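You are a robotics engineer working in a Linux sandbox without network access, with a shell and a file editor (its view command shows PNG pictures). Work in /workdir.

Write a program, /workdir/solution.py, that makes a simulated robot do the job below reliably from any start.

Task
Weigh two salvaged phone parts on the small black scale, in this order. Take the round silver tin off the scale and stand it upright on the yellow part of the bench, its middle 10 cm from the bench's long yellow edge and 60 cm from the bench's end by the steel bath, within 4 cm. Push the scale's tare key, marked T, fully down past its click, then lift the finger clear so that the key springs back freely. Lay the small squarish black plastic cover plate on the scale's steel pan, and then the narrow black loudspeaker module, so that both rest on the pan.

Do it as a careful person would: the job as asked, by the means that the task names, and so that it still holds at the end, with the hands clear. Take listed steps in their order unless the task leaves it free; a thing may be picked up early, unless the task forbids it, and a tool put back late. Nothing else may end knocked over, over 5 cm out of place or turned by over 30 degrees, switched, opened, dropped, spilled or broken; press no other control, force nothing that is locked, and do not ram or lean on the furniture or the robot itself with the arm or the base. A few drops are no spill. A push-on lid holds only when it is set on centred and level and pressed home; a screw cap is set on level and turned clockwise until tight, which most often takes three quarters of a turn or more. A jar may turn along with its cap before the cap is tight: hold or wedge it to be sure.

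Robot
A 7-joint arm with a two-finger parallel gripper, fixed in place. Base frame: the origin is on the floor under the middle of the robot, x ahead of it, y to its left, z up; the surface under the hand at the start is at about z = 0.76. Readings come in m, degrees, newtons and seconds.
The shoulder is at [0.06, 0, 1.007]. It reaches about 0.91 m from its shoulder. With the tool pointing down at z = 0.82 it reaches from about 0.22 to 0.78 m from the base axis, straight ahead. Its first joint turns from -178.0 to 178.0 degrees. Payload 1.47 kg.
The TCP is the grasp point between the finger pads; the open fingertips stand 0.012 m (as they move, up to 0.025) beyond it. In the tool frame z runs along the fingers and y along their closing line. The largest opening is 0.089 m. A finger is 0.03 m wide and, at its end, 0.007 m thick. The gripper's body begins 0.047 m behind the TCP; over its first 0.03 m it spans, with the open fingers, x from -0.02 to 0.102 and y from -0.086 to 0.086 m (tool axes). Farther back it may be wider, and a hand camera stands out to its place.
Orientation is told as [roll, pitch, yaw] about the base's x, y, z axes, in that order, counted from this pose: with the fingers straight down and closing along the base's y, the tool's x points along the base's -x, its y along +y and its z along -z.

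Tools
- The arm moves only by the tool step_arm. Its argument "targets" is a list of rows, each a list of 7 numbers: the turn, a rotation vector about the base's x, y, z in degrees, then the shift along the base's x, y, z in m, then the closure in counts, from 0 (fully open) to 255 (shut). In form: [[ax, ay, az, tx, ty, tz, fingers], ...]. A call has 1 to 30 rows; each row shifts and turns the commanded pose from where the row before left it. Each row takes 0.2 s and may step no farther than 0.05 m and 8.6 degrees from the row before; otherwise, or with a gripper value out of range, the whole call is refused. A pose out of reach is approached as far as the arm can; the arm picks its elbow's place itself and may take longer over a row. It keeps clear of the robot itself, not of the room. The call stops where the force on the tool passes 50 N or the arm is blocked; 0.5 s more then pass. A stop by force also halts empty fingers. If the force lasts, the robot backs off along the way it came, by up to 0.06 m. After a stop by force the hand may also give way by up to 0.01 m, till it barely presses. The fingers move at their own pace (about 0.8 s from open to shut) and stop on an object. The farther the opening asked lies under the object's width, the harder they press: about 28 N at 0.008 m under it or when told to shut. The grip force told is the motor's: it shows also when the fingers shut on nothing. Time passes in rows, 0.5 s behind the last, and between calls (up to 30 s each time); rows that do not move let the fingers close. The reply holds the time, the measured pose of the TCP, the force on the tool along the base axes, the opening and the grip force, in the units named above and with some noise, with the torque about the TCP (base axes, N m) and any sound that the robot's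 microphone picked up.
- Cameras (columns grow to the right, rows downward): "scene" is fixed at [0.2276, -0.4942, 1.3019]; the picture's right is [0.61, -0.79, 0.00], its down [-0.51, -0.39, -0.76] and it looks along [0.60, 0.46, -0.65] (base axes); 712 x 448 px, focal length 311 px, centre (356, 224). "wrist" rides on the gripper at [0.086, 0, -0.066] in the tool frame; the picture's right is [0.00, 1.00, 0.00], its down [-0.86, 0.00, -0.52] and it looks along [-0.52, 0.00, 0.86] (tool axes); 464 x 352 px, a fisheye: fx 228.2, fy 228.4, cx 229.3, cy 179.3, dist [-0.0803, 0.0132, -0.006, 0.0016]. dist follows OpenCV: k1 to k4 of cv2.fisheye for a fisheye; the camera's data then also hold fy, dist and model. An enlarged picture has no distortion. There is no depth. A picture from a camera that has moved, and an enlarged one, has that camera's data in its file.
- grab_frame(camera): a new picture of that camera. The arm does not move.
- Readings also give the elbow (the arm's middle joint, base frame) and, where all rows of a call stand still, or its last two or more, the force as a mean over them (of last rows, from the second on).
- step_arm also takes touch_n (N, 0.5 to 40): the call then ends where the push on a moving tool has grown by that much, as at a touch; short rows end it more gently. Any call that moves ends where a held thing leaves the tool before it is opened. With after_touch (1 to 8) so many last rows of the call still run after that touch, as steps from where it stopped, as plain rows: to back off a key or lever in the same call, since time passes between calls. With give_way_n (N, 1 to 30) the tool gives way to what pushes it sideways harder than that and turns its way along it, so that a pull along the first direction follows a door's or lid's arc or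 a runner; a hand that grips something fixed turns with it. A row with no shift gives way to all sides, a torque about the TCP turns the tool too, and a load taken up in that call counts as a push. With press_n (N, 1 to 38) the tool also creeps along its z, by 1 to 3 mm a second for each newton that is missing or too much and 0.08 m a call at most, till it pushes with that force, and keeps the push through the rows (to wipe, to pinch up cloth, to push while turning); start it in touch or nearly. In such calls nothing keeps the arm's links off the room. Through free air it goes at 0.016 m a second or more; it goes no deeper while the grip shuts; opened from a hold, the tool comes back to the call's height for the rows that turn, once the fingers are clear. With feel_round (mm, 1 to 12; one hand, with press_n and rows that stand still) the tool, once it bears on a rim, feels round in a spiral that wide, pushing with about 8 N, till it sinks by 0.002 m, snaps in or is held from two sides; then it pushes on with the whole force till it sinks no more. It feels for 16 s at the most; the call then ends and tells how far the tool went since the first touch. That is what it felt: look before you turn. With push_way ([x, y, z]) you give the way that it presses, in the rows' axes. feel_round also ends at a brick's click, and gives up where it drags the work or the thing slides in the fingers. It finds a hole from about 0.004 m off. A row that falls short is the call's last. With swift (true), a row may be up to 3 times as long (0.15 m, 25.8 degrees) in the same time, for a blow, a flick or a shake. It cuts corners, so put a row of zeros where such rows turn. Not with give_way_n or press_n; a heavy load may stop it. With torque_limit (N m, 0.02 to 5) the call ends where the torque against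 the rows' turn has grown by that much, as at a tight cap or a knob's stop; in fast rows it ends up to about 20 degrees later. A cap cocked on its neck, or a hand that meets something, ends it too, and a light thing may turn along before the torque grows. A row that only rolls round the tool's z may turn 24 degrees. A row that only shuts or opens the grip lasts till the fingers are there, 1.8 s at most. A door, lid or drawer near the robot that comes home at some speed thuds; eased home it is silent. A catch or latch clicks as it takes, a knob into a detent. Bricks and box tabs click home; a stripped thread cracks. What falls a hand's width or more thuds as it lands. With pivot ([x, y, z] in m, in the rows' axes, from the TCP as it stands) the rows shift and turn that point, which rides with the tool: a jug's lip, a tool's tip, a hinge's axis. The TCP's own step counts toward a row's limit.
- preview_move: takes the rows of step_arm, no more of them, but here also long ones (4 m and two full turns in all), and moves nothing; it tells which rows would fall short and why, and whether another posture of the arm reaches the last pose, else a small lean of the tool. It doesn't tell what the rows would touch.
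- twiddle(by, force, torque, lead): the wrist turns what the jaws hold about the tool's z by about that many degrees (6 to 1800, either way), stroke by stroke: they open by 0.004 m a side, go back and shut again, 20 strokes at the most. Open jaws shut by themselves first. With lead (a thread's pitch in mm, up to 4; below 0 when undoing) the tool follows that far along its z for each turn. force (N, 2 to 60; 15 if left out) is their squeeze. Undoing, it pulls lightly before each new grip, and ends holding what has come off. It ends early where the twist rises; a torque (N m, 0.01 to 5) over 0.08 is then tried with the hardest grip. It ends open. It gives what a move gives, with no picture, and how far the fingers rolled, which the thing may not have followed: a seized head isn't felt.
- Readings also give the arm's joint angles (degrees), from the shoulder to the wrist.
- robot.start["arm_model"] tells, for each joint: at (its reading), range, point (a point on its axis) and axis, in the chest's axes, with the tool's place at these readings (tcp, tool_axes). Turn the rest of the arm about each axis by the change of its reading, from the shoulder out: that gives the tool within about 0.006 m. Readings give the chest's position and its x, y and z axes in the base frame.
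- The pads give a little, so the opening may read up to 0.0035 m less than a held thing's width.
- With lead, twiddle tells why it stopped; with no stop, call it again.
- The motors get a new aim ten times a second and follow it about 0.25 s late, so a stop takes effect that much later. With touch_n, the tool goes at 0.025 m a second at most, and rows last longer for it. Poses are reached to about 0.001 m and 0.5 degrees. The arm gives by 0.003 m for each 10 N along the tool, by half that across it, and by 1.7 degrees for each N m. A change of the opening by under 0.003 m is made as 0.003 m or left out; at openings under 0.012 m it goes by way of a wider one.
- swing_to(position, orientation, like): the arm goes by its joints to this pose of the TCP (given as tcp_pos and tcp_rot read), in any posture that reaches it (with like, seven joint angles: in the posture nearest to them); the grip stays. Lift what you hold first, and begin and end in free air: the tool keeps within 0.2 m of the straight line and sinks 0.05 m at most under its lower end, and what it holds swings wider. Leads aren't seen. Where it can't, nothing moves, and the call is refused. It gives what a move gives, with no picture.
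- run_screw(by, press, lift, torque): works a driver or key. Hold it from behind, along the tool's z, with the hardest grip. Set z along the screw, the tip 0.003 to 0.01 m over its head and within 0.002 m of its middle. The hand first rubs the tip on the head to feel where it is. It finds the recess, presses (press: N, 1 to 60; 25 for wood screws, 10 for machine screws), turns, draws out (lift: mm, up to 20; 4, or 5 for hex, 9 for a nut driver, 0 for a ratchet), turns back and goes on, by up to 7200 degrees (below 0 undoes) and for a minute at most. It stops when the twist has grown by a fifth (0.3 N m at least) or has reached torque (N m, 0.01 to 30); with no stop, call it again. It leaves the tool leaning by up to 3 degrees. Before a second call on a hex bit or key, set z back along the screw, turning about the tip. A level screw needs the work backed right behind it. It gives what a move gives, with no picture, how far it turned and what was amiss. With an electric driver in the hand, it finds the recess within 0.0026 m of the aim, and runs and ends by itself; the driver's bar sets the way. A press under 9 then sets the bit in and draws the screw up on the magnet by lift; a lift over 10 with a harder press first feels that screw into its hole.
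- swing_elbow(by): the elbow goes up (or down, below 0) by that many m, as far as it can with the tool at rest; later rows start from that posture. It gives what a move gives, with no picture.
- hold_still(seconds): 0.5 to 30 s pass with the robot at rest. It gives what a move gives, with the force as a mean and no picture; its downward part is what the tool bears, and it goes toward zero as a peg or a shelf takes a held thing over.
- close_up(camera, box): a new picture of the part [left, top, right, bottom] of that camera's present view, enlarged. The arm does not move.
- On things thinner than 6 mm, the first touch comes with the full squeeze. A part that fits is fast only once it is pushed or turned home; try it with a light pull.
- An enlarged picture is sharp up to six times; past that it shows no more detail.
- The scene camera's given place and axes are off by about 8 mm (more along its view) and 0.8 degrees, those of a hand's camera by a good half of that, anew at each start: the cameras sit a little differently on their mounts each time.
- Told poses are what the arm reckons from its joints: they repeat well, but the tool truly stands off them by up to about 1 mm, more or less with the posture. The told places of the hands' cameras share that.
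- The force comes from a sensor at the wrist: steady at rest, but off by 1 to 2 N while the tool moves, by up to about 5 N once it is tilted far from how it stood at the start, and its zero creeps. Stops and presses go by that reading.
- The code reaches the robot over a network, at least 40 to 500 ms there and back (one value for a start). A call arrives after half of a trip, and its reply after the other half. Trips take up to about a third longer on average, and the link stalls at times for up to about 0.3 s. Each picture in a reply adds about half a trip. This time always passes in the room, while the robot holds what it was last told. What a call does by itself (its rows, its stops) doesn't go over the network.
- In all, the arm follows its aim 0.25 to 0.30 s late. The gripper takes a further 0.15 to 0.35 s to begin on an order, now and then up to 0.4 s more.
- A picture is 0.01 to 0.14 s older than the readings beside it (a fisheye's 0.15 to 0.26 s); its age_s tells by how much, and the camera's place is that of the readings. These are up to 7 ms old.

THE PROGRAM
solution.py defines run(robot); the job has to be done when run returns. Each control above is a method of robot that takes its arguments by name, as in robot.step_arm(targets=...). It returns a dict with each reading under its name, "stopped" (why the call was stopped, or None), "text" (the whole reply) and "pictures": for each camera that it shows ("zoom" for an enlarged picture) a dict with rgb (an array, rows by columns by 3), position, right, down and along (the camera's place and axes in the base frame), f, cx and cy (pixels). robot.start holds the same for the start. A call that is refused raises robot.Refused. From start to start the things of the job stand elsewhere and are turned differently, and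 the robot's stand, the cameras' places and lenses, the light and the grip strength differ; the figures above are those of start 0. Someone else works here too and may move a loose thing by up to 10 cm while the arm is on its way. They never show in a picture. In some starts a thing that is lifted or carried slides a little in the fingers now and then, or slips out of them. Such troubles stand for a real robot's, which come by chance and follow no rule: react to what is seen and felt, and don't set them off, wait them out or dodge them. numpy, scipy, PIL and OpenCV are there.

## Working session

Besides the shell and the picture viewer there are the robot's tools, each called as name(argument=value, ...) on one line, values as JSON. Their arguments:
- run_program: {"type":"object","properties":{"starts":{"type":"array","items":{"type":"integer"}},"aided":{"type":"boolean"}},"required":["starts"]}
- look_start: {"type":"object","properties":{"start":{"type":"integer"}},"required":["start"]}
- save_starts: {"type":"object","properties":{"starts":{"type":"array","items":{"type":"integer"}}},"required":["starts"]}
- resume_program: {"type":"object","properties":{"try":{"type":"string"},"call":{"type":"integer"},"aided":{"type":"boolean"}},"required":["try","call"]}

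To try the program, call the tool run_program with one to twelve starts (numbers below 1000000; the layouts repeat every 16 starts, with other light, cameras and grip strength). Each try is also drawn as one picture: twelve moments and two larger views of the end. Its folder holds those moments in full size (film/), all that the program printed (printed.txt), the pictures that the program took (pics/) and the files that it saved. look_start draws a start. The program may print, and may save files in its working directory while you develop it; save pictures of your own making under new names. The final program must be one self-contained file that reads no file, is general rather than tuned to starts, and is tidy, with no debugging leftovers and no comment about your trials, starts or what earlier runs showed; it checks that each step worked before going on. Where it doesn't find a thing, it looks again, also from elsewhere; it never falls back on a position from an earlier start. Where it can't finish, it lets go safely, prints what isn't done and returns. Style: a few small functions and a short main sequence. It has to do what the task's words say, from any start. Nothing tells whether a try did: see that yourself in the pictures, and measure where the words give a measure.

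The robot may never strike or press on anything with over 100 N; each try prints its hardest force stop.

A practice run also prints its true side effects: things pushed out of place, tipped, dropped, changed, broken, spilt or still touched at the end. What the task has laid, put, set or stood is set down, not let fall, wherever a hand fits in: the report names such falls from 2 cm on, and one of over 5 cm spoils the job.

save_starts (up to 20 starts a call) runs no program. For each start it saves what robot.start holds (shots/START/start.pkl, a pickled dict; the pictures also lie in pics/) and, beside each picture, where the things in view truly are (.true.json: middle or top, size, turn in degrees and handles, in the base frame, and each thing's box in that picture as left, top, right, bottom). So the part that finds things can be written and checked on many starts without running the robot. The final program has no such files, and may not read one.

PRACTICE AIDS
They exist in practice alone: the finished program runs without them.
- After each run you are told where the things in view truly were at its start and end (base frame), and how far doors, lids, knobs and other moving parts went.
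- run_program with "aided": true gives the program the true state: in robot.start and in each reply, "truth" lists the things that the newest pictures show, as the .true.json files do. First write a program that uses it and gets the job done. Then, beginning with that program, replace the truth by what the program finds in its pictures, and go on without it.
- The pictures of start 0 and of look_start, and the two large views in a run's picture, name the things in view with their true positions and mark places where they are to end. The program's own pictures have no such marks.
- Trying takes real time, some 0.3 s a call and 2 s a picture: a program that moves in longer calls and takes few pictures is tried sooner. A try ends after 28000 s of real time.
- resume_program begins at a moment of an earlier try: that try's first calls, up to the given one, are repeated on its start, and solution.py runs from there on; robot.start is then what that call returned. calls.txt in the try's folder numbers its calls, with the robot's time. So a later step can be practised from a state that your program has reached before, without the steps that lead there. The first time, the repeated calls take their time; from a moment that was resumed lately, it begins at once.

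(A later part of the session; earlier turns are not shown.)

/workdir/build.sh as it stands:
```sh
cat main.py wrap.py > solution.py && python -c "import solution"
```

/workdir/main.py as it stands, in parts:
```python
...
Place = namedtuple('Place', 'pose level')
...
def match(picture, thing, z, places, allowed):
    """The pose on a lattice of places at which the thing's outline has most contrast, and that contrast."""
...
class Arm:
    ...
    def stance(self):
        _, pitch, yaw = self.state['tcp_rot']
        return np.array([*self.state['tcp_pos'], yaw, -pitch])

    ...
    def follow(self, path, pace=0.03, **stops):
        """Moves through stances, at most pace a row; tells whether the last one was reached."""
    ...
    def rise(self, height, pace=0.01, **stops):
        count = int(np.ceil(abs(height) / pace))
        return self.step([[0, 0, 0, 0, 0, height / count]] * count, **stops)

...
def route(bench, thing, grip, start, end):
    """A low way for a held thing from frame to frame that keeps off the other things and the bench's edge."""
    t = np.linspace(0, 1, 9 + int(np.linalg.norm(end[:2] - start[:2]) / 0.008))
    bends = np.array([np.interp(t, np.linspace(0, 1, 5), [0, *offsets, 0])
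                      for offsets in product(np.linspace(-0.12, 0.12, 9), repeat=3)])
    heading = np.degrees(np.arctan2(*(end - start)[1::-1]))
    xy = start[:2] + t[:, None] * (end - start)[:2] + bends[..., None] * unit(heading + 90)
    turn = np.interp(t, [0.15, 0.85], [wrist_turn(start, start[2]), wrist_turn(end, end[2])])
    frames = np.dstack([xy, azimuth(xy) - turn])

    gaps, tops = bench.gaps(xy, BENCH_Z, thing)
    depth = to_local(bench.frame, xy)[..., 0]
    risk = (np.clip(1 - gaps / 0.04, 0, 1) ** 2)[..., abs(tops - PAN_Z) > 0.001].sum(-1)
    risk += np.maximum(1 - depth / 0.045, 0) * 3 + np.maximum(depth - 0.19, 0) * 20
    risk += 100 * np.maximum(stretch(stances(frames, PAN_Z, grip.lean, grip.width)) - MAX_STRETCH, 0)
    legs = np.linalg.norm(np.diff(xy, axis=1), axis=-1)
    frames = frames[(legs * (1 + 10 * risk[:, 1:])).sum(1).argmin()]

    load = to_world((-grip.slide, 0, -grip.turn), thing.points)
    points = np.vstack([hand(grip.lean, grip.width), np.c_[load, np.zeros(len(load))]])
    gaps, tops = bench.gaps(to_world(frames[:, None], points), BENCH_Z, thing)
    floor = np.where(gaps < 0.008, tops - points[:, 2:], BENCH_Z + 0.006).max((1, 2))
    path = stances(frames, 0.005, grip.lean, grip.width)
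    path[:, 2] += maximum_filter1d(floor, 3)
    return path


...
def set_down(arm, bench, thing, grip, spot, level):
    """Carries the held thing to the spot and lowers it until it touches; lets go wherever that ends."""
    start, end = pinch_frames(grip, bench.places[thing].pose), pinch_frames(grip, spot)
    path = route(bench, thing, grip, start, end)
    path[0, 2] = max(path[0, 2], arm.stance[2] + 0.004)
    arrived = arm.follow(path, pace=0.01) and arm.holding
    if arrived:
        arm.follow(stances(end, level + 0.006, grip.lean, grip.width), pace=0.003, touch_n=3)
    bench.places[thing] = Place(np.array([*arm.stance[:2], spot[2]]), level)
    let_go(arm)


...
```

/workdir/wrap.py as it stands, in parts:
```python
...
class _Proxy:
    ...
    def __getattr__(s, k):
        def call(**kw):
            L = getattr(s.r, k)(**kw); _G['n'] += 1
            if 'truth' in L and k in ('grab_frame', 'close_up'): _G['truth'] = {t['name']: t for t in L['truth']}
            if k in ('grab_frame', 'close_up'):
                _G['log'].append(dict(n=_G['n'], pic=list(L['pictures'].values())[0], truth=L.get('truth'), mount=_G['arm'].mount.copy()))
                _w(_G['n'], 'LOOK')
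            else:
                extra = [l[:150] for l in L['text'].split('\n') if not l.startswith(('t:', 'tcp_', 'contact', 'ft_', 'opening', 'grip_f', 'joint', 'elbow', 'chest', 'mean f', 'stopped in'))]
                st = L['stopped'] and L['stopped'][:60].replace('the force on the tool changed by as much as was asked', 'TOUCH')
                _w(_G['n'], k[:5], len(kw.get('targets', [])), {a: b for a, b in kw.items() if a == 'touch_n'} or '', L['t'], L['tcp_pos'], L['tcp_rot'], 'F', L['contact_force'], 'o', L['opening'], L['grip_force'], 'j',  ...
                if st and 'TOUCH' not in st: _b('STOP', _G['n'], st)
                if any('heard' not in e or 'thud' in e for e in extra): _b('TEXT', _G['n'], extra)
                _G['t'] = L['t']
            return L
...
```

```bash
cd /workdir && sed -i "s/L\['stopped'\]\[:60\].replace('the force on the tool changed by as much as was asked', 'TOUCH')/L['stopped'].replace('the force on the tool changed by as much as was asked', 'TOUCH').split(';')[0][:60]/" wrap.py && cat > tv.py <<'E'
import sys,re
t=open(sys.argv[1]+'/trace.txt').read()
if '-j' not in sys.argv: t=re.sub(r' j \[[^\]]*\]','',t)
t=t.replace('the force on the tool changed by as much a','TOUCH').replace(', ',',').replace("'",'').replace('Place(pose=array(','').replace('stopped in ','')
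t=re.sub(r' +',' ',t)
L=[l[:190] for l in t.split('\n') if not l.startswith('>>') and not (l.startswith('## STOP') )]
nums=[int(a) for a in sys.argv[2:] if a.isdigit()]
if nums:
    cur=0;out=[]
    for l in L:
        m=re.match(r'(\d+) ',l)
        if m: cur=int(m.group(1))
        if nums[0]<=cur<=nums[1]: out.append(l)
    L=out
print('\n'.join(L))
E
python tv.py runs/007_start0
```

```text
1 step_ 1 0.9 [0.4397,0.3033,1.0495] [0.0,0.0,0.0] F [-0.1,-0.1,-0.1] o 0.0887 0.1 
2 swing 0 2.2 [0.4115,0.2814,1.0501] [0.1,-0.1,13.9] F [0.3,0.0,0.1] o 0.0887 0.0 
3 LOOK
front_edge (np.float32(0.42175528),array([0.37,0. ,0. ])) cpu0.3
4 step_ 10 5.9 [0.5201,0.4998,0.9503] [-0.2,0.1,-0.3] F [0.1,-0.2,0.3] o 0.0887 0.1 
5 LOOK
 see scale 0.15 True [0.6,b0.81] [0.4649,0.4817,0.9322]),level=0.76) err [-5.1 1.7] 0.9 z [0.76,0.782] tilt 0
6 step_ 3 7.8 [0.4652,0.4816,0.9502] [0.0,-0.2,0.1] F [0.0,-0.1,0.2] o 0.0887 0.0 
7 LOOK
 see scale 0.15 True [0.59,b0.83] [0.4665,0.4819,0.8585]),level=0.76) err [-3.5 1.9] 0.9 z [0.76,0.782] tilt 0
8 step_ 5 10.2 [0.4673,0.3921,0.9694] [0.3,0.0,25.1] F [0.0,0.0,0.1] o 0.0887 0.1 
9 LOOK
 see scale 0.03 True [0.44,b1.00] [ 0.4653, 0.4827,-0.4098]),level=0.76) err [-4.7 2.7] -0.4 z [0.76,0.782] tilt 0
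10 step_ 16 14.6 [0.4665,0.5225,0.97] [-0.3,0.2,-75.2] F [0.1,-0.1,-0.1] o 0.0887 0.0 
11 LOOK
 see scale 0.03 True [0.45,b0.88] [0.4696,0.4825,0.3205]),level=0.76) err [-0.4 2.5] 0.3 z [0.76,0.782] tilt 0
12 step_ 5 16.8 [0.4457,0.4816,0.8901] [0.1,-0.1,-75.0] F [0.1,0.1,0.0] o 0.0887 0.0 
13 LOOK
 see scale 0.03 True [0.43,b0.83] [0.4711,0.4824,0.4472]),level=0.76) err [1.1 2.4] 0.4 z [0.76,0.782] tilt 0
14 step_ 16 21.4 [0.4478,0.4513,0.8898] [0.1,0.1,25.1] F [0.2,0.1,0.1] o 0.0887 0.1 
15 LOOK
 see scale 0.03 True [0.46,b0.83] [0.468 ,0.4836,0.5939]),level=0.76) err [-2. 3.6] 0.6 z [0.76,0.782] tilt 0
16 step_ 8 24.2 [0.4663,0.5127,0.9295] [0.0,0.0,-20.0] F [0.1,0.0,0.0] o 0.0887 0.1 
17 LOOK
 see scale 0.03 True [0.5,b0.83] [0.468 ,0.4818,0.8274]),level=0.76) err [-2. 1.8] 0.8 z [0.76,0.782] tilt 0
18 step_ 4 26.2 [0.4665,0.5123,0.9698] [0.0,0.0,-20.0] F [0.0,-0.2,0.1] o 0.0887 0.1 
19 step_ 2 27.4 [0.4663,0.5131,0.95] [0.0,0.0,-20.0] F [0.0,0.0,0.0] o 0.0887 0.0 
fit_mount [-2.9 -2.3 8.9] [ 0.6 -0.3 -0.5] 0.36 n=5 cpu0.0
20 step_ 4 29.1 [0.5097,0.488,1.0005] [0.0,0.0,0.2] F [0.2,0.0,0.2] o 0.0887 0.1 
21 LOOK
22 step_ 8 32.0 [0.5202,0.3,0.9992] [0.0,0.1,0.1] F [0.3,-0.1,0.0] o 0.0887 0.2 
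23 LOOK
24 step_ 8 34.8 [0.5201,0.0999,0.9997] [0.0,0.1,-0.2] F [0.3,-0.1,0.1] o 0.0887 0.0 
25 LOOK
26 step_ 8 37.6 [0.5196,-0.1003,0.9997] [-0.1,-0.3,-24.2] F [0.2,0.0,0.0] o 0.0887 0.0 
27 LOOK
28 step_ 8 40.4 [0.5209,-0.2998,1.0001] [0.1,0.4,-45.0] F [0.1,-0.1,0.0] o 0.0887 0.1 
29 LOOK
30 step_ 8 43.2 [0.5092,-0.4885,0.9998] [0.1,-0.1,-59.4] F [0.0,0.0,-0.3] o 0.0887 0.1 
31 LOOK
front_edge (np.float32(0.85478616),array([0.37,0. ,0. ])) cpu0.3
 see phone 0.16 False [0.38] 
 see phone 0.16 True [1.33,b1.00] [0.5699,0.3309,4.1345]),level=0.76) 
 see phone 0.16 False [0.08] 
 see phone 0.16 False [0.09] 
 see phone 0.16 False [0.05] 
 see phone 0.16 False [0.05] 
 see cover plate 0.16 False [0.16,0.23] 
 see cover plate 0.16 False [0.16,0.23] 
 see cover plate 0.16 True [0.91,b1.00] [ 0.4847, 0.1109,57.6327]),level=0.76) err [-0.3 -0.1] 0.1 z [0.76,0.763] tilt 0
 see cover plate 0.16 False [0.04] 
 see cover plate 0.16 False [0.04] 
 see cover plate 0.16 False [0.04] 
 see loudspeaker 0.16 True [0.79,b0.94,0.32] [ 0.4372, 0.3845,174.2933]),level=0.76) err [0.2 1.5] 0.7 z [0.76,0.764] tilt 0
 see loudspeaker 0.16 True [1.04,b0.97,0.21] [ 0.437 , 0.3837,173.6218]),level=0.76) err [-0. 0.7] 0.0 z [0.76,0.764] tilt 0
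 see loudspeaker 0.16 False [0.09] 
 see loudspeaker 0.16 False [0.07] 
 see loudspeaker 0.16 False [0.05] 
 see loudspeaker 0.16 False [0.05] 
32 step_ 30 52.0 [0.4015,0.4028,1.0386] [0.0,-11.9,26.2] F [0.4,-0.2,-0.1] o 0.0887 0.0 
33 step_ 9 54.7 [0.3723,0.6402,1.0494] [-0.3,-14.9,49.2] F [0.0,0.1,0.2] o 0.0887 0.1 
34 LOOK
left_end (np.float32(0.23720574),np.float64(0.856)) cpu0.0
## survey scale at [ 98. -374.] 0.8 [tin] 
35 step_ 9 57.7 [0.5206,0.5001,0.9505] [0.2,-0.4,-0.3] F [0.1,0.1,0.0] o 0.0887 0.0 
36 LOOK
 see scale 0.02 True [0.69,b0.98] [0.4702,0.4806,0.1572]),level=0.76) err [0.2 0.6] 0.2 z [0.76,0.782] tilt 0
 see tin 0.15 True [0.22,0.3,b0.88] [0.4843,0.4803,0. ]),level=0.782) err [0.3 0.3] -90.0 z [0.782,0.796] tilt 0
37 step_ 3 59.6 [0.4842,0.4805,0.9497] [-0.3,0.1,0.3] F [0.1,0.4,0.0] o 0.0887 0.1 
38 LOOK
 see scale 0.02 True [0.68,b1.00] [0.4704,0.4807,0.2593]),level=0.76) err [0.4 0.7] 0.3 z [0.76,0.782] tilt 0
 see tin 0.15 True [0.19,0.33,b0.88] [0.4848,0.4805,0. ]),level=0.782) err [0.8 0.5] -90.0 z [0.782,0.796] tilt 0
is_home tin False [ 0.1148 -0.3755] cpu0.0
plan tin Grip(turn=0,slide=0.0,lean=0,width=0.034,spare=0.012) spot [ 0.1 -0.6] 0 cpu0.0
39 step_ 2 61.4 [0.4855,0.4804,0.9499] [0.3,0.1,-0.2] F [0.1,0.0,-0.2] o 0.0887 0.1 
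40 step_ 7 63.6 [0.4849,0.4804,0.8447] [-0.3,0.1,-0.2] F [0.3,0.0,-0.1] o 0.0641 0.0 
41 LOOK
 see tin 0.015 True [0.56,b0.81] [0.4847,0.4802,0. ]),level=0.782) err [0.7 0.2] -90.0 z [0.782,0.796] tilt 0
42 step_ 1 65.6 [0.485,0.4803,0.8448] [-0.3,0.1,-0.2] F [0.2,-0.1,0.0] o 0.0461 0.0 
43 step_ 3 67.0 [0.4842,0.4802,0.8303] [0.0,-0.3,0.3] F [0.2,0.0,0.1] o 0.0461 0.0 
44 step_ 8 {touch_n: 3} 69.5 [0.4841,0.4801,0.8112] [0.4,0.1,-0.2] F [0.0,0.0,0.2] o 0.0461 0.1 
45 step_ 11 {touch_n: 2} 72.1 [0.4851,0.4799,0.8052] [0.3,0.1,-0.2] F [0.0,-0.1,0.6] o 0.0461 0.2 row 9: TOUCH 
46 step_ 1 73.1 [0.485,0.4797,0.8074] [0.4,0.1,-0.2] F [0.0,0.0,0.0] o 0.0461 0.1 
47 step_ 1 74.7 [0.485,0.4798,0.8073] [0.4,0.1,-0.2] F [-0.1,0.1,0.0] o 0.034 20.0 
## pick tin 1 w34 l0 s0 
route 
[[ 115. 123. 132. 141. 130. 119. 107. 96. 85. 74. 82. 91. 100.]
 [-376. -395. -414. -434. -452. -470. -488. -506. -524. -542. -561. -581. -600.]
 [ 811. 811. 811. 811. 811. 797. 797. 797. 795. 795. 795. 795. 795.]] cpu0.0
48 step_ 28 81.2 [0.4689,0.2569,0.7955] [-0.3,0.1,0.3] F [-0.1,0.1,-0.3] o 0.034 19.8 
49 step_ 3 {touch_n: 3} 82.5 [0.4708,0.2557,0.7901] [0.0,-0.3,-0.2] F [0.0,0.0,-0.3] o 0.034 20.2 
50 step_ 30 {touch_n: 2} 84.7 [0.4702,0.2564,0.7856] [0.0,-0.3,-0.2] F [0.0,0.1,0.1] o 0.034 20.2 row 7: TOUCH 
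51 step_ 1 85.8 [0.4699,0.2561,0.7864] [0.0,-0.3,-0.1] F [-0.1,0.2,-0.4] o 0.034 20.2 
52 step_ 1 87.2 [0.47,0.2561,0.7865] [0.0,-0.3,-0.1] F [-0.1,0.0,-0.1] o 0.0412 0.0 
set_down cpu0.0
53 step_ 4 88.9 [0.4701,0.2562,0.826] [0.0,-0.3,-0.2] F [0.1,0.2,0.0] o 0.0412 0.0 
54 step_ 6 91.0 [0.4701,0.2558,0.9499] [0.0,-0.3,-0.2] F [0.0,0.0,0.0] o 0.0412 0.1 
55 step_ 2 92.8 [0.4716,0.256,0.9498] [0.0,0.3,-0.2] F [0.0,0.0,0.0] o 0.0884 0.1 
56 LOOK
 see scale 0.02 True [0.4,b0.96] [ 0.4698, 0.4816,-0.3275]),level=0.76) err [-0.2 1.6] -0.3 z [0.76,0.782] tilt 0
 see tin 0.15 False [0.3,b0.66] 
57 step_ 11 96.3 [0.4701,0.2556,0.9501] [0.0,0.1,-69.9] F [-0.1,-0.1,0.1] o 0.0884 0.1 
58 LOOK
 see scale 0.02 False [0.0] 
 see tin 0.15 True [0.4,b0.91] [0.4696,0.2568,0. ]),level=0.76) err [0.6 0.8] -90.0 z [0.76,0.774] tilt 0
is_home tin True [ 0.0996 -0.5992] cpu0.0
59 step_ 11 99.8 [0.4702,0.482,0.95] [0.0,-0.2,0.1] F [-0.2,0.3,-0.1] o 0.0884 0.0 
60 LOOK
 see scale 0.15 True [0.67,b1.00] [0.4699,0.4808,0.1215]),level=0.76) err [-0.1 0.8] 0.1 z [0.76,0.782] tilt 0
61 step_ 1 102.5 [0.4702,0.4817,0.9503] [0.1,-0.2,0.0] F [0.0,0.0,0.2] o 0.0 22.9 
62 step_ 8 105.1 [0.4168,0.4488,0.8474] [0.0,-0.1,0.5] F [0.0,0.2,0.0] o 0.0 22.5 
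63 step_ 11 {touch_n: 3} 108.1 [0.4164,0.4486,0.8102] [-0.1,-0.1,0.0] F [-0.1,0.2,0.0] o 0.0 22.8 
64 hold_ 0 109.3 [0.4164,0.4487,0.8104] [-0.1,-0.1,0.0] F [0.0,0.1,0.0] o 0.0 21.8 
65 step_ 8 111.8 [0.4168,0.4494,0.806] [-0.1,-0.1,0.0] F [-0.2,0.0,1.3] o 0.0 22.0 [heard: click]
66 hold_ 0 113.1 [0.4168,0.4494,0.806] [-0.1,-0.1,0.0] F [-0.1,0.1,1.4] o 0.0 21.7 
67 step_ 2 114.3 [0.4168,0.4491,0.8053] [-0.1,-0.1,0.0] F [-0.2,-0.2,2.3] o 0.0 21.9 
68 hold_ 0 115.5 [0.4168,0.4491,0.8053] [-0.1,-0.1,0.0] F [-0.1,0.0,2.4] o 0.0 21.9 
69 step_ 2 116.7 [0.4168,0.4491,0.8053] [-0.1,-0.1,0.0] F [-0.6,-0.9,4.5] o 0.0 22.3 
70 hold_ 0 118.0 [0.4168,0.4491,0.8053] [-0.1,-0.1,0.0] F [-0.7,-0.8,4.5] o 0.0 22.6 
71 step_ 4 119.6 [0.4162,0.4487,0.8433] [0.0,-0.1,0.0] F [0.1,0.1,-0.2] o 0.0 22.2 
72 step_ 5 121.5 [0.4165,0.4488,0.95] [0.0,-0.1,0.0] F [-0.1,0.1,0.1] o 0.0 22.6 
tare cpu0.2
73 step_ 13 124.9 [0.4853,0.1103,0.9499] [0.0,0.4,-0.1] F [0.0,0.1,0.0] o 0.0887 0.1 
74 LOOK
 see scale 0.02 False [0.0] 
 see cover plate 0.15 True [0.95,b1.00] [ 0.4845, 0.111 ,58.1479]),level=0.76) err [-0.5 -0. ] 0.6 z [0.76,0.763] tilt 0
is_home cover plate False (np.float64(-0.3594109212916931),np.float64(0.19604034393216815)) cpu0.0
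plan cover plate Grip(turn=180,slide=0.0,lean=0,width=0.043,spare=0.012) spot [-0.014 0.02 ] 180 cpu0.1
75 step_ 19 130.2 [0.4851,0.1104,0.9501] [0.0,-0.2,-121.7] F [-0.1,0.1,-0.1] o 0.0887 0.1 
76 step_ 8 132.6 [0.484,0.1118,0.8223] [-0.1,0.1,-122.0] F [0.0,0.1,0.0] o 0.0727 0.0 
77 LOOK
 see cover plate 0.015 True [0.91,b0.97] [ 0.4846, 0.1116,58.5091]),level=0.76) err [-0.4 0.6] 1.0 z [0.76,0.763] tilt 0
78 step_ 1 134.5 [0.4842,0.1118,0.8225] [0.0,0.2,-122.0] F [0.1,0.1,-0.1] o 0.0547 0.0 
79 step_ 3 135.9 [0.4846,0.1116,0.8063] [-0.1,0.2,-121.5] F [0.0,0.0,0.0] o 0.0547 0.1 
80 step_ 8 {touch_n: 3} 138.3 [0.4846,0.1111,0.7883] [0.3,-0.5,-121.5] F [0.0,0.0,0.0] o 0.0547 0.1 
81 step_ 11 {touch_n: 2} 140.7 [0.485,0.1109,0.7823] [0.2,-0.5,-121.5] F [-0.2,0.1,0.4] o 0.0547 0.5 row 8: TOUCH 
82 step_ 1 141.8 [0.4851,0.1108,0.7833] [0.3,-0.5,-121.5] F [0.1,0.1,-0.1] o 0.0547 0.0 
83 step_ 1 143.4 [0.4853,0.1114,0.7844] [0.3,-0.4,-121.5] F [-1.0,0.0,3.0] o 0.0425 21.7 
## pick cov 1 w43 l0 s0 
route 
[[ 115. 101. 87. 74. 60. 51. 50. 49. 48. 48. 60. 78. 97. 115. 133. 126. 119. 112. 105.]
 [-744. -724. -704. -683. -663. -642. -622. -601. -580. -559. -538. -516. -495. -473. -451. -431. -410. -390. -369.]
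 [ 795. 795. 795. 795. 795. 803. 803. 803. 803. 803. 795. 797. 797. 800. 810. 810. 810. 810. 810.]] cpu0.0
84 step_ 30 146.7 [0.4231,0.2025,0.7934] [-0.1,0.1,-96.3] F [0.0,0.1,0.0] o 0.0353 0.1 row 13: the held thing left the tool; the command 
set_down cpu0.0
85 step_ 4 148.3 [0.4231,0.2026,0.8335] [0.0,0.1,-96.3] F [-0.1,0.1,-0.1] o 0.0353 0.1 
86 step_ 5 150.1 [0.4229,0.2023,0.9499] [0.0,0.1,-96.3] F [-0.1,0.2,-0.2] o 0.0353 0.1 
87 step_ 15 154.0 [0.4231,0.2022,0.95] [0.0,0.0,0.2] F [0.0,0.0,0.0] o 0.0884 0.1 
88 LOOK
 see scale 0.02 True [0.35,b0.90] [ 0.4703, 0.482 ,-0.2923]),level=0.76) err [0.3 2. ] -0.3 z [0.76,0.782] tilt 0
 see cover plate 0.15 True [0.91,b0.97] [ 0.4372, 0.1897,74.1448]),level=0.76) err [-0.8 -0.3] 0.6 z [0.76,0.763] tilt 0
is_home cover plate False (np.float64(-0.27973374544736185),np.float64(0.2363383396914394)) cpu0.0
plan cover plate Grip(turn=180,slide=0.0,lean=0,width=0.043,spare=0.012) spot [-0.014 0.02 ] 180 cpu0.1
89 step_ 17 158.9 [0.4377,0.1892,0.9499] [-0.2,0.1,-105.8] F [0.0,0.1,0.1] o 0.0884 0.1 
90 step_ 8 161.3 [0.4365,0.1905,0.8212] [0.2,-0.2,-105.8] F [-0.2,0.1,0.2] o 0.0736 0.1 
91 LOOK
 see cover plate 0.015 True [0.91,b0.97] [ 0.4372, 0.1899,74.1659]),level=0.76) err [-0.8 -0.1] 0.7 z [0.76,0.763] tilt 0
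92 step_ 1 163.3 [0.4367,0.1904,0.8216] [0.2,-0.2,-106.0] F [-0.1,0.1,0.1] o 0.0556 0.1 
93 step_ 3 164.7 [0.4373,0.1896,0.8065] [-0.1,0.2,-106.0] F [0.0,0.1,0.0] o 0.0556 0.2 
94 step_ 8 {touch_n: 3} 167.1 [0.4372,0.1899,0.7883] [-0.1,0.1,-106.0] F [-0.1,0.2,0.2] o 0.0556 0.1 
95 step_ 11 {touch_n: 2} 169.6 [0.4375,0.1896,0.7818] [-0.1,0.1,-106.0] F [-0.1,0.2,0.4] o 0.0556 0.0 row 8: TOUCH 
96 step_ 1 170.7 [0.4376,0.1897,0.7829] [-0.1,0.1,-106.0] F [0.0,0.1,0.1] o 0.0556 0.1 
97 step_ 1 172.8 [0.4378,0.1898,0.784] [0.1,0.0,-106.0] F [-0.6,-0.2,3.2] o 0.0425 22.3 
## pick cov 1 w43 l0 s0 
route 
[[ 67. 62. 56. 51. 46. 56. 66. 76. 87. 104. 121. 139. 148. 135. 122. 109.]
 [-666. -645. -625. -604. -583. -564. -545. -526. -507. -489. -470. -452. -433. -411. -390. -368.]
 [ 795. 803. 803. 803. 803. 803. 803. 795. 797. 797. 800. 810. 810. 810. 810. 810.]] cpu0.0
98 step_ 30 179.6 [0.5165,0.4248,0.8091] [0.2,-0.3,-16.8] F [-0.2,-0.1,0.0] o 0.0425 21.7 
99 step_ 10 182.9 [0.4698,0.5015,0.8087] [0.0,0.1,-0.1] F [-0.2,0.3,0.0] o 0.0419 16.2 
100 step_ 2 {touch_n: 3} 184.2 [0.4708,0.5022,0.8118] [0.0,0.1,-0.2] F [0.0,0.2,-0.2] o 0.0419 15.8 
101 step_ 30 {touch_n: 2} 186.7 [0.4705,0.5025,0.8064] [-0.1,-0.1,-0.2] F [-0.2,0.2,0.6] o 0.0419 16.0 row 9: TOUCH 
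102 step_ 1 187.7 [0.4705,0.5026,0.8065] [-0.1,-0.1,-0.2] F [-0.1,0.2,0.2] o 0.0419 16.6 
103 step_ 1 189.1 [0.4704,0.5026,0.8072] [-0.1,-0.1,-0.2] F [-0.1,0.2,-0.1] o 0.0488 0.1 
set_down cpu0.1
104 step_ 4 190.7 [0.4699,0.5022,0.8471] [0.0,-0.1,-0.2] F [0.0,0.2,-0.2] o 0.0488 0.1 
105 step_ 5 192.5 [0.4699,0.5023,0.9501] [-0.1,-0.1,-0.2] F [-0.1,0.2,0.1] o 0.0488 0.1 
106 step_ 2 194.2 [0.4716,0.5021,0.9502] [-0.1,-0.1,-0.2] F [-0.1,0.2,-0.1] o 0.0887 0.0 
107 LOOK
 see scale 0.02 True [0.56,b1.00] [0.4702,0.4806,0.0358]),level=0.76) err [0.2 0.6] 0.0 z [0.76,0.782] tilt 0
 see cover plate 0.15 True [0.16,0.69,b0.97] [ 0.4666, 0.5021,-0.7655]),level=0.782) err [1.6 0.1] -0.3 z [0.782,0.785] tilt 0
is_home cover plate True (np.float64(0.0005465391330600478),np.float64(0.10204317924761849)) cpu0.0
108 step_ 6 196.8 [0.4363,0.3837,0.9499] [0.0,-0.1,-0.2] F [0.0,0.4,0.0] o 0.0887 0.0 
109 LOOK
 see scale 0.02 True [0.38,b0.96] [0.4703,0.481 ,0.151 ]),level=0.76) err [0.3 1. ] 0.2 z [0.76,0.782] tilt 0
 see loudspeaker 0.15 True [0.91,b0.97,0.23] [ 0.4368, 0.3834,173.3697]),level=0.76) err [-0.2 0.4] -0.2 z [0.76,0.764] tilt 0
is_home loudspeaker False (np.float64(-0.06712302397294168),np.float64(0.08672669492762466)) cpu0.0
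plan loudspeaker Grip(turn=180,slide=0.0,lean=0,width=0.022,spare=0.012) spot [-0.01 -0.03] 180 cpu0.2
110 step_ 2 198.9 [0.437,0.383,0.9496] [-0.1,0.0,-6.3] F [0.0,0.3,0.0] o 0.0887 0.1 
111 step_ 8 201.3 [0.4367,0.3839,0.8242] [0.5,0.1,-6.7] F [-0.2,0.2,-0.1] o 0.052 0.0 
112 LOOK
 see loudspeaker 0.015 True [0.82,b0.97] [ 0.4367, 0.3831,173.9731]),level=0.76) err [-0.3 0.1] 0.4 z [0.76,0.764] tilt 0
113 step_ 1 203.1 [0.4368,0.3839,0.8244] [0.5,0.1,-6.7] F [-0.2,0.1,-0.2] o 0.034 0.1 
114 step_ 3 204.6 [0.4371,0.3828,0.8088] [-0.2,0.1,-6.2] F [0.1,0.3,0.0] o 0.034 0.1 
115 step_ 8 {touch_n: 3} 207.0 [0.4361,0.3832,0.7913] [-0.2,0.0,-5.7] F [0.1,0.4,0.1] o 0.034 0.0 
116 step_ 11 {touch_n: 2} 209.5 [0.4363,0.3834,0.7846] [-0.2,0.0,-5.7] F [0.3,0.3,0.2] o 0.034 0.0 row 9: TOUCH 
117 step_ 1 210.5 [0.4362,0.3834,0.7846] [-0.2,0.0,-5.7] F [0.1,0.3,0.2] o 0.034 0.0 
118 step_ 1 212.6 [0.4368,0.3829,0.7853] [-0.2,0.0,-5.7] F [0.0,0.3,0.2] o 0.0216 22.0 
## pick lou 1 w22 l0 s0 
route 
[[ 67. 73. 80. 87. 93. 100.]
 [-473. -461. -449. -437. -425. -413.]
 [ 796. 796. 811. 811. 811. 811.]] cpu0.0
119 step_ 11 215.6 [0.4737,0.451,0.8108] [0.4,-0.3,0.2] F [-0.1,0.3,0.0] o 0.0216 21.8 
120 step_ 2 {touch_n: 3} 216.8 [0.4747,0.4517,0.8131] [0.1,0.2,0.2] F [-0.1,0.2,0.2] o 0.0216 21.5 
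121 step_ 30 {touch_n: 2} 219.2 [0.4745,0.4521,0.8075] [0.0,0.1,0.2] F [-0.1,0.3,0.6] o 0.0216 21.7 row 8: TOUCH 
122 step_ 1 220.3 [0.4747,0.4521,0.8075] [0.1,0.1,0.2] F [-0.1,0.3,0.4] o 0.0216 21.7 
123 step_ 1 222.2 [0.474,0.4514,0.8076] [0.1,0.1,0.2] F [0.0,0.2,0.1] o 0.0288 0.1 
set_down cpu0.0
124 step_ 4 223.9 [0.4745,0.4513,0.8474] [0.1,0.1,0.2] F [-0.2,0.3,0.2] o 0.0288 0.1 
125 step_ 5 225.7 [0.4746,0.4518,0.9506] [-0.3,0.3,0.2] F [0.0,0.1,0.0] o 0.0288 0.1 
126 step_ 2 227.5 [0.4747,0.4514,0.9498] [0.0,-0.2,-0.2] F [0.1,0.3,0.0] o 0.0887 0.0 
127 LOOK
 see scale 0.02 True [0.4,b1.00] [0.4702,0.4808,0.0777]),level=0.76) err [0.2 0.8] 0.1 z [0.76,0.782] tilt 0
 see loudspeaker 0.15 True [0.11,0.85,b1.00] [ 0.4749, 0.4521,-0.8936]),level=0.782) err [-0.1 0.1] -0.5 z [0.782,0.786] tilt 0
is_home loudspeaker True (np.float64(0.005733508699464943),np.float64(0.017305981176395514)) cpu0.0
128 step_ 3 229.6 [0.4662,0.5017,0.9492] [0.0,0.0,-0.1] F [0.0,0.4,0.1] o 0.0887 0.1 
129 LOOK
 see scale 0.02 True [0.59,b1.00] [0.4699,0.4806,0.1417]),level=0.76) err [-0.1 0.6] 0.1 z [0.76,0.782] tilt 0
 see cover plate 0.15 True [0.08,0.77,b0.97] [ 0.4665, 0.502 ,-1.159 ]),level=0.782) err [ 1.5 -0. ] -0.7 z [0.782,0.785] tilt 0
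is_home cover plate True (np.float64(0.0006757751397678743),np.float64(0.01709648690534076)) cpu0.0
```

View /workdir/runs/007_start0/film.png

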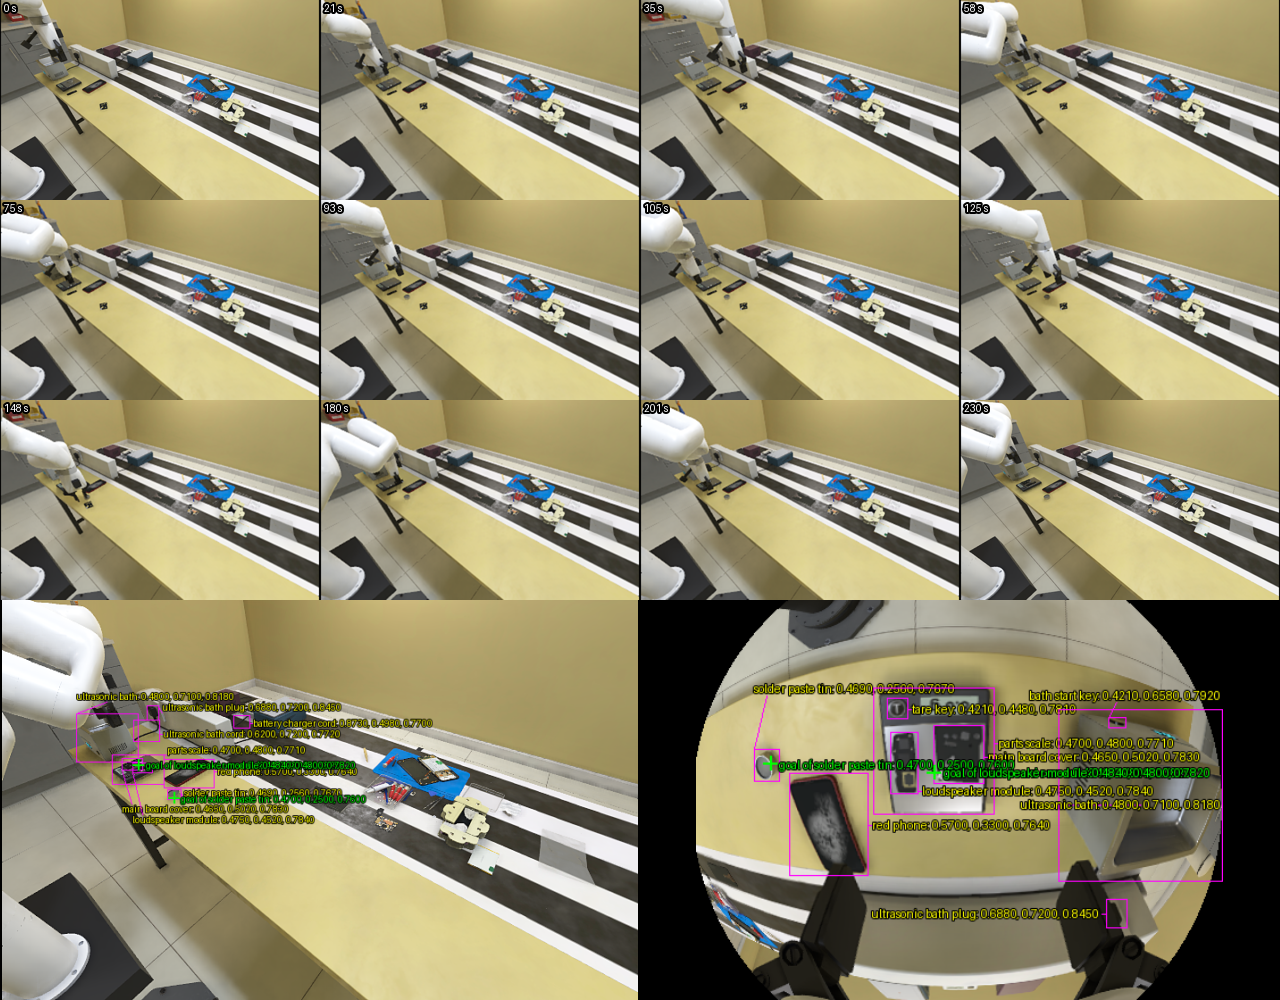

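```bash
cd /workdir && grep -A1 JAWS runs/005_start0/printed.txt | grep -o "o 0.0[0-9]* [0-9.]*" | head -8; python - <<'E'
s=open('main.py').read()
s=s.replace("""    path = route(bench, thing, grip, start, end)
    path[0, 2] = max(path[0, 2], arm.stance[2] + 0.004)
    arrived = arm.follow(path, pace=0.01) and arm.holding
""","""    path = route(bench, thing, grip, start, end)
    arrived = arm.rise(0.005) and arm.follow(path, pace=0.01) and arm.holding
""")
s=s.replace("product(np.linspace(-0.12, 0.12, 9), repeat=3)","product(0.06 * np.sinh(np.linspace(-1.5, 1.5, 15)), repeat=3)")
open('main.py','w').write(s)
E
sh build.sh
```

```text
o 0.034 28.1
o 0.0419 0.0
o 0.0 23.1
o 0.056 28.1
o 0.0648 0.1
o 0.0216 27.7
o 0.0284 0.0
```

run_program(starts=[17,20,21,24,25,30], aided=true)

```text
start 17: the program ran to its end; ended at 217 s after 132 calls; force stops 0; side effects: none; picture: runs/008_start17/film.png
truly, at the start (base frame, m): solder paste tin middle [0.074, 0.682, 0.789], turned 135.0 degrees; yellow bench top top [0.643, 0.148, 0.76], turned 135.0 degrees; tare key middle [0.052, 0.614, 0.781], slid to -0.0 (shut 0.0, open 0.002); main board cover middle [0.481, 0.323, 0.761], turned -81.0 degrees; scale pan top [0.074, 0.682, 0.782], turned 135.0 degrees; loudspeaker module middle [0.346, 0.534, 0.762], turned -81.0 degrees; bath start key middle [-0.097, 0.763, 0.792], slid to -0.0 (shut 0.0, open 0.002); parts scale middle [0.064, 0.672, 0.771], turned -45.0 degrees; ultrasonic bath middle [-0.092, 0.841, 0.818], turned -45.0 degrees
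truly, at the end (base frame, m): solder paste tin middle [0.223, 0.512, 0.767], turned 135.0 degrees; yellow bench top top [0.643, 0.148, 0.76], turned 135.0 degrees; tare key middle [0.052, 0.615, 0.781], slid to -0.0 (shut 0.0, open 0.002); main board cover middle [0.048, 0.684, 0.783], turned 33.0 degrees; scale pan top [0.074, 0.682, 0.782], turned 135.0 degrees; loudspeaker module middle [0.088, 0.652, 0.784], turned -41.0 degrees; parts scale middle [0.064, 0.672, 0.771], turned -45.0 degrees; bath start key middle [-0.097, 0.763, 0.792], slid to -0.0 (shut 0.0, open 0.002); ultrasonic bath middle [-0.092, 0.841, 0.818], turned -45.0 degrees; red phone middle [0.24, 0.636, 0.764], turned 139.0 degrees; ultrasonic bath plug middle [0.048, 0.996, 0.845], turned -45.0 degrees; battery charger plug middle [0.263, 0.899, 0.845], turned 135.0 degrees; heat pad plug middle [0.362, 0.8, 0.845], turned 135.0 degrees; battery charger cord middle [0.336, 0.969, 0.77]; heat pad cord middle [0.424, 0.852, 0.771]
truly, parts that move: tare key slides from 0 (shut) to 2 (open) mm: -0 at the start, -0 to 1.5 on the way, -0 at the end; bath start key slides from 0 (shut) to 2 (open) mm: -0 at the start, -0 to -0 on the way, -0 at the end; clamp jaw turns from -17 (shut) to 30 (open) degrees: -0.4 at the start, -0.4 to -0.4 on the way, -0.4 at the end; pull ring turns from -18 (shut) to 194 (open) degrees: -0.3 at the start, -0.3 to -0.3 on the way, -0.3 at the end
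Done.
survey scale at [  98. -372.] -0.1 ['tin']  | pick tin 1 w34 l0 s0  | pick cov 1 w43 l0 s0  | pick lou 1 w22 l0 s0  t 216.6

start 20: the program ran to its end; ended at 270 s after 145 calls; force stops 0; side effects: none; picture: runs/008_start20/film.png
truly, at the start (base frame, m): solder paste tin middle [0.484, 0.48, 0.789], turned 90.0 degrees; yellow bench top top [0.51, -0.3, 0.76], turned 90.0 degrees; tare key middle [0.421, 0.448, 0.781], slid to -0.0 (shut 0.0, open 0.002); main board cover middle [0.41, 0.094, 0.761], turned -54.0 degrees; scale pan top [0.484, 0.48, 0.782], turned 90.0 degrees; loudspeaker module middle [0.515, 0.19, 0.762], turned 137.0 degrees; display panel middle [0.746, -0.131, 0.761], turned 91.0 degrees; red phone middle [0.57, 0.33, 0.764], turned 94.0 degrees
truly, at the end (base frame, m): solder paste tin middle [0.47, 0.252, 0.767], turned 90.0 degrees; yellow bench top top [0.51, -0.3, 0.76], turned 90.0 degrees; tare key middle [0.421, 0.448, 0.781], slid to -0.0 (shut 0.0, open 0.002); main board cover middle [0.468, 0.498, 0.783], turned -12.0 degrees; scale pan top [0.484, 0.48, 0.782], turned 90.0 degrees; loudspeaker module middle [0.492, 0.449, 0.784], turned -86.0 degrees; parts scale middle [0.47, 0.48, 0.771], turned -90.0 degrees; bath start key middle [0.421, 0.658, 0.792], slid to -0.0 (shut 0.0, open 0.002); ultrasonic bath middle [0.48, 0.71, 0.818], turned -90.0 degrees; red phone middle [0.57, 0.33, 0.764], turned 94.0 degrees; ultrasonic bath cord middle [0.62, 0.72, 0.772]; ultrasonic bath plug middle [0.688, 0.72, 0.845], turned -90.0 degrees; battery charger cord middle [0.873, 0.498, 0.77]
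truly, parts that move: tare key slides from 0 (shut) to 2 (open) mm: -0 at the start, -0 to 1.5 on the way, -0 at the end; bath start key slides from 0 (shut) to 2 (open) mm: -0 at the start, -0 to -0 on the way, -0 at the end; clamp jaw turns from -17 (shut) to 30 (open) degrees: -0.4 at the start, -0.4 to -0.4 on the way, -0.4 at the end; clamp jaw turns from -17 (shut) to 30 (open) degrees: -0.4 at the start, -0.4 to -0.4 on the way, -0.4 at the end; clamp jaw turns from -17 (shut) to 30 (open) degrees: -0.4 at the start, -0.4 to -0.4 on the way, -0.4 at the end; clamp jaw turns from -17 (shut) to 30 (open) degrees: -0.4 at the start, -0.4 to -0.4 on the way, -0.4 at the end
Done.
survey scale at [ 102. -371.] -0.0 ['tin']  | pick tin 0 w34 l0 s0  | pick tin 0 w34 l0 s0  | pick tin 0 w34 l0 s0  | pick tin 1 w34 l0 s0  | pick cov 0 w43 l0 s0  | pick cov 1 w43 l0 s0  | pick lou 1 w22 l0 s0  t 268.7

start 21: the program ran to its end; ended at 223 s after 127 calls; force stops 0; side effects: none; picture: runs/008_start21/film.png
truly, at the start (base frame, m): solder paste tin middle [0.109, 0.717, 0.789], turned 135.0 degrees; yellow bench top top [0.679, 0.184, 0.76], turned 135.0 degrees; tare key middle [0.087, 0.65, 0.781], slid to -0.0 (shut 0.0, open 0.002); main board cover middle [0.395, 0.374, 0.761], turned 162.0 degrees; scale pan top [0.109, 0.717, 0.782], turned 135.0 degrees; loudspeaker module middle [0.292, 0.583, 0.762], turned 25.0 degrees; red phone middle [0.276, 0.672, 0.764], turned 139.0 degrees
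truly, at the end (base frame, m): solder paste tin middle [0.253, 0.541, 0.767], turned 138.0 degrees; yellow bench top top [0.679, 0.184, 0.76], turned 135.0 degrees; tare key middle [0.087, 0.65, 0.781], slid to -0.0 (shut 0.0, open 0.002); main board cover middle [0.086, 0.724, 0.783], turned -147.0 degrees; scale pan top [0.109, 0.717, 0.782], turned 135.0 degrees; loudspeaker module middle [0.123, 0.69, 0.784], turned 140.0 degrees; parts scale middle [0.099, 0.707, 0.771], turned -45.0 degrees; bath start key middle [-0.061, 0.798, 0.792], slid to -0.0 (shut 0.0, open 0.002); red phone middle [0.276, 0.672, 0.764], turned 139.0 degrees; ultrasonic bath middle [-0.057, 0.877, 0.818], turned -45.0 degrees; ultrasonic bath cord middle [0.036, 0.983, 0.772]; ultrasonic bath plug middle [0.084, 1.031, 0.845], turned -45.0 degrees
truly, parts that move: tare key slides from 0 (shut) to 2 (open) mm: -0 at the start, -0 to 1.5 on the way, -0 at the end; bath start key slides from 0 (shut) to 2 (open) mm: -0 at the start, -0 to -0 on the way, -0 at the end; clamp jaw turns from -17 (shut) to 30 (open) degrees: -0.4 at the start, -0.4 to -0.4 on the way, -0.4 at the end
Done.
survey scale at [ 102. -371.] -0.0 ['tin']  | pick tin 0 w34 l6 s0  | pick tin 1 w34 l6 s0  | pick cov 1 w43 l6 s0  | pick lou 1 w22 l0 s0  t 222.2

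start 24: the program ran to its end; ended at 82 s after 59 calls; force stops 0; side effects: none; picture: runs/008_start24/film.png
truly, at the start (base frame, m): solder paste tin middle [0.038, 0.717, 0.789], turned 135.0 degrees; yellow bench top top [0.608, 0.184, 0.76], turned 135.0 degrees; tare key middle [0.016, 0.65, 0.781], slid to -0.0 (shut 0.0, open 0.002); main board cover middle [0.461, 0.39, 0.761], turned -3.0 degrees; scale pan top [0.038, 0.717, 0.782], turned 135.0 degrees; loudspeaker module middle [0.266, 0.596, 0.762], turned -54.0 degrees; red phone middle [0.205, 0.672, 0.764], turned 139.0 degrees; parts scale middle [0.028, 0.707, 0.771], turned -45.0 degrees
truly, at the end (base frame, m): solder paste tin middle [0.038, 0.717, 0.789], turned 135.0 degrees; yellow bench top top [0.608, 0.184, 0.76], turned 135.0 degrees; tare key middle [0.016, 0.65, 0.781], slid to -0.0 (shut 0.0, open 0.002); main board cover middle [0.461, 0.39, 0.761], turned -3.0 degrees; scale pan top [0.038, 0.717, 0.782], turned 135.0 degrees; loudspeaker module middle [0.266, 0.596, 0.762], turned -54.0 degrees; board depth camera middle [0.803, 0.316, 0.763], turned 135.0 degrees; old battery middle [0.996, 0.193, 0.762], turned 135.0 degrees; board main camera middle [0.81, 0.324, 0.763], turned 135.0 degrees; clamp jaw middle [0.961, 0.26, 0.782], turned to -0.4 degrees (shut -17.0, open 30.0); spring clamp middle [0.956, 0.254, 0.767], turned -42.0 degrees; phone main board middle [0.8, 0.356, 0.761], turned 135.0 degrees; wide tissue pad middle [0.97, 0.292, 0.777], its own corners [[1.001, 0.287, 0.777], [0.953, 0.314, 0.777], [0.941, 0.301, 0.777], [0.981, 0.262, 0.777]], 100% lying open; clamp jaw middle [1.025, 0.285, 0.782], turned to -0.4 degrees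 (shut -17.0, open 30.0); spring clamp middle [1.031, 0.28, 0.767], turned 45.0 degrees; clamped phone middle [1.005, 0.312, 0.772], turned 135.0 degrees
truly, parts that move: tare key slides from 0 (shut) to 2 (open) mm: -0 at the start, -0 to -0 on the way, -0 at the end; bath start key slides from 0 (shut) to 2 (open) mm: -0 at the start, -0 to -0 on the way, -0 at the end; clamp jaw turns from -17 (shut) to 30 (open) degrees: -0.4 at the start, -0.4 to -0.4 on the way, -0.4 at the end; clamp jaw turns from -17 (shut) to 30 (open) degrees: -0.4 at the start, -0.4 to -0.4 on the way, -0.4 at the end; clamp jaw turns from -17 (shut) to 30 (open) degrees: -0.4 at the start, -0.4 to -0.4 on the way, -0.4 at the end; clamp jaw turns from -17 (shut) to 30 (open) degrees: -0.4 at the start, -0.4 to -0.4 on the way, -0.4 at the end; pull ring turns from -18 (shut) to 194 (open) degrees: -0.3 at the start, -0.3 to -0.3 on the way, -0.3 at the end
Stopped, because the tin was not found. Not done: stand the tin on the bench; tare the scale; lay the cover plate on the pan; lay the loudspeaker on the pan.
survey scale at [ 101. -373.] -0.3 ['tin']  t 82.4

start 25: the program ran to its end; ended at 297 s after 153 calls; force stops 0; side effects: none; picture: runs/008_start25/film.png
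truly, at the start (base frame, m): solder paste tin middle [0.484, 0.48, 0.789], turned 90.0 degrees; yellow bench top top [0.51, -0.3, 0.76], turned 90.0 degrees; tare key middle [0.421, 0.448, 0.781], slid to -0.0 (shut 0.0, open 0.002); main board cover middle [0.581, 0.057, 0.761], turned -65.0 degrees; scale pan top [0.484, 0.48, 0.782], turned 90.0 degrees; loudspeaker module middle [0.601, 0.511, 0.762], turned 132.0 degrees; red phone middle [0.57, 0.33, 0.764], turned 94.0 degrees; display panel middle [0.746, -0.131, 0.761], turned 91.0 degrees
truly, at the end (base frame, m): solder paste tin middle [0.469, 0.257, 0.767], turned 93.0 degrees; tare key middle [0.421, 0.448, 0.781], slid to -0.0 (shut 0.0, open 0.002); main board cover middle [0.47, 0.501, 0.783], turned -12.0 degrees; scale pan top [0.484, 0.48, 0.782], turned 90.0 degrees; loudspeaker module middle [0.601, 0.511, 0.762], turned 132.0 degrees; parts scale middle [0.47, 0.48, 0.771], turned -90.0 degrees; red phone middle [0.57, 0.33, 0.764], turned 94.0 degrees; ultrasonic bath middle [0.48, 0.71, 0.818], turned -90.0 degrees; ultrasonic bath plug middle [0.688, 0.72, 0.845], turned -90.0 degrees; ultrasonic bath cord middle [0.62, 0.72, 0.772]; soldering station cord middle [0.833, 0.643, 0.774]
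truly, parts that move: tare key slides from 0 (shut) to 2 (open) mm: -0 at the start, -0 to 1.5 on the way, -0 at the end; bath start key slides from 0 (shut) to 2 (open) mm: -0 at the start, -0 to -0 on the way, -0 at the end; clamp jaw turns from -17 (shut) to 30 (open) degrees: -0.4 at the start, -0.4 to -0.4 on the way, -0.4 at the end; clamp jaw turns from -17 (shut) to 30 (open) degrees: -0.4 at the start, -0.4 to -0.4 on the way, -0.4 at the end; clamp jaw turns from -17 (shut) to 30 (open) degrees: -0.4 at the start, -0.4 to -0.4 on the way, -0.4 at the end; clamp jaw turns from -17 (shut) to 30 (open) degrees: -0.4 at the start, -0.4 to -0.4 on the way, -0.4 at the end
Stopped, because the loudspeaker did not get to its place. Not done: lay the loudspeaker on the pan.
survey scale at [  95. -372.] 0.3 ['tin']  | pick tin 0 w34 l0 s0  | pick tin 1 w34 l0 s0  | pick cov 1 w43 l0 s0  | TEXT 119 ['out of reach, approached as far as the arm can: row 7 (row 7: the arm is stretched; short by 0.01 m and 0.0 degrees)'] | pick lou 0 w22 l0 s16  | TEXT 120 ['out of reach, approached as far as the arm can: row 3 (row 3: the arm is stretched; short by 0.011 m and 0.0 degrees)'] | TEXT 125 ['out of reach, approached as far as the arm can: row 7 (row 7: the arm is stretched; short by 0.02 m and 0.0 degrees)'] | pick lou 0 w22 l0 s16  | TEXT 126 ['out of reach, approached as far as the arm can: row 2 (row 2: the arm is stretched; short by 0.01 m and 0.0 degrees)'] | TEXT 131 ['out of reach, approached as far as the arm can: row 7 (row 7: the arm is stretched; short by 0.02 m and 0.0 degrees)'] | pick lou 0 w22 l0 s16  | TEXT 132 ['out of reach, approached as far as the arm can: row 4 (row 4: the arm is stretched; short by 0.011 m and 0.0 degrees)'] | TEXT 137 ['out of reach, approached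 as far as the arm can: row 7 (row 7: the arm is stretched; short by 0.02 m and 0.0 degrees)'] | pick lou 0 w22 l0 s16  | TEXT 138 ['out of reach, approached as far as the arm can t 296.3

start 30: the program ran to its end; ended at 140 s after 89 calls; force stops 0; side effects: none; picture: runs/008_start30/film.png
truly, at the start (base frame, m): solder paste tin middle [0.038, 0.717, 0.789], turned 135.0 degrees; yellow bench top top [0.608, 0.184, 0.76], turned 135.0 degrees; tare key middle [0.016, 0.65, 0.781], slid to -0.0 (shut 0.0, open 0.002); main board cover middle [0.324, 0.474, 0.761], turned -4.0 degrees; scale pan top [0.038, 0.717, 0.782], turned 135.0 degrees; loudspeaker module middle [0.098, 0.533, 0.762], turned -162.0 degrees; red phone middle [0.205, 0.672, 0.764], turned 139.0 degrees; parts scale middle [0.028, 0.707, 0.771], turned -45.0 degrees
truly, at the end (base frame, m): solder paste tin middle [0.038, 0.717, 0.789], turned 135.0 degrees; yellow bench top top [0.608, 0.184, 0.76], turned 135.0 degrees; main board cover middle [0.324, 0.474, 0.761], turned -4.0 degrees; scale pan top [0.038, 0.717, 0.782], turned 135.0 degrees; loudspeaker module middle [0.098, 0.533, 0.762], turned -162.0 degrees; board depth camera middle [0.803, 0.316, 0.763], turned 135.0 degrees; old battery middle [0.996, 0.193, 0.762], turned 135.0 degrees; board main camera middle [0.81, 0.324, 0.763], turned 135.0 degrees; clamp jaw middle [0.961, 0.26, 0.782], turned to -0.4 degrees (shut -17.0, open 30.0); spring clamp middle [0.956, 0.254, 0.767], turned -42.0 degrees; phone main board middle [0.8, 0.356, 0.761], turned 135.0 degrees; wide tissue pad middle [0.97, 0.292, 0.777], its own corners [[1.001, 0.287, 0.777], [0.953, 0.314, 0.777], [0.941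, 0.301, 0.777], [0.981, 0.262, 0.777]], 100% lying open; clamp jaw middle [1.025, 0.285, 0.782], turned to -0.4 degrees (shut -17.0, open 30.0); spring clamp middle [1.031, 0.28, 0.767], turned 45.0 degrees; clamped phone middle [1.005, 0.312, 0.772], turned 135.0 degrees; small label middle [0.944, 0.351, 0.76], turned 119.0 degrees
truly, parts that move: tare key slides from 0 (shut) to 2 (open) mm: -0 at the start, -0 to -0 on the way, -0 at the end; bath start key slides from 0 (shut) to 2 (open) mm: -0 at the start, -0 to -0 on the way, -0 at the end; clamp jaw turns from -17 (shut) to 30 (open) degrees: -0.4 at the start, -0.4 to -0.4 on the way, -0.4 at the end; clamp jaw turns from -17 (shut) to 30 (open) degrees: -0.4 at the start, -0.4 to -0.4 on the way, -0.4 at the end; clamp jaw turns from -17 (shut) to 30 (open) degrees: -0.4 at the start, -0.4 to -0.4 on the way, -0.4 at the end; clamp jaw turns from -17 (shut) to 30 (open) degrees: -0.4 at the start, -0.4 to -0.4 on the way, -0.4 at the end; pull ring turns from -18 (shut) to 194 (open) degrees: -0.3 at the start, -0.3 to -0.3 on the way, -0.3 at the end
Stopped, because the tin was not found. Not done: stand the tin on the bench; tare the scale; lay the cover plate on the pan; lay the loudspeaker on the pan.
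survey scale at [ 100. -380.] 0.3 ['tin']  | WRONG 51 tin [0.31, 'b0.84', 0.06] err [  63.4 -198. ] -90.0 z [0.782, 0.796] tilt 0 | WRONG 53 tin [0.26, 'b0.78', 0.16] err [  58.4 -201.1] -90.0 z [0.782, 0.796] tilt 0 | pick tin 0 w34 l12 s0  t 139.4
```

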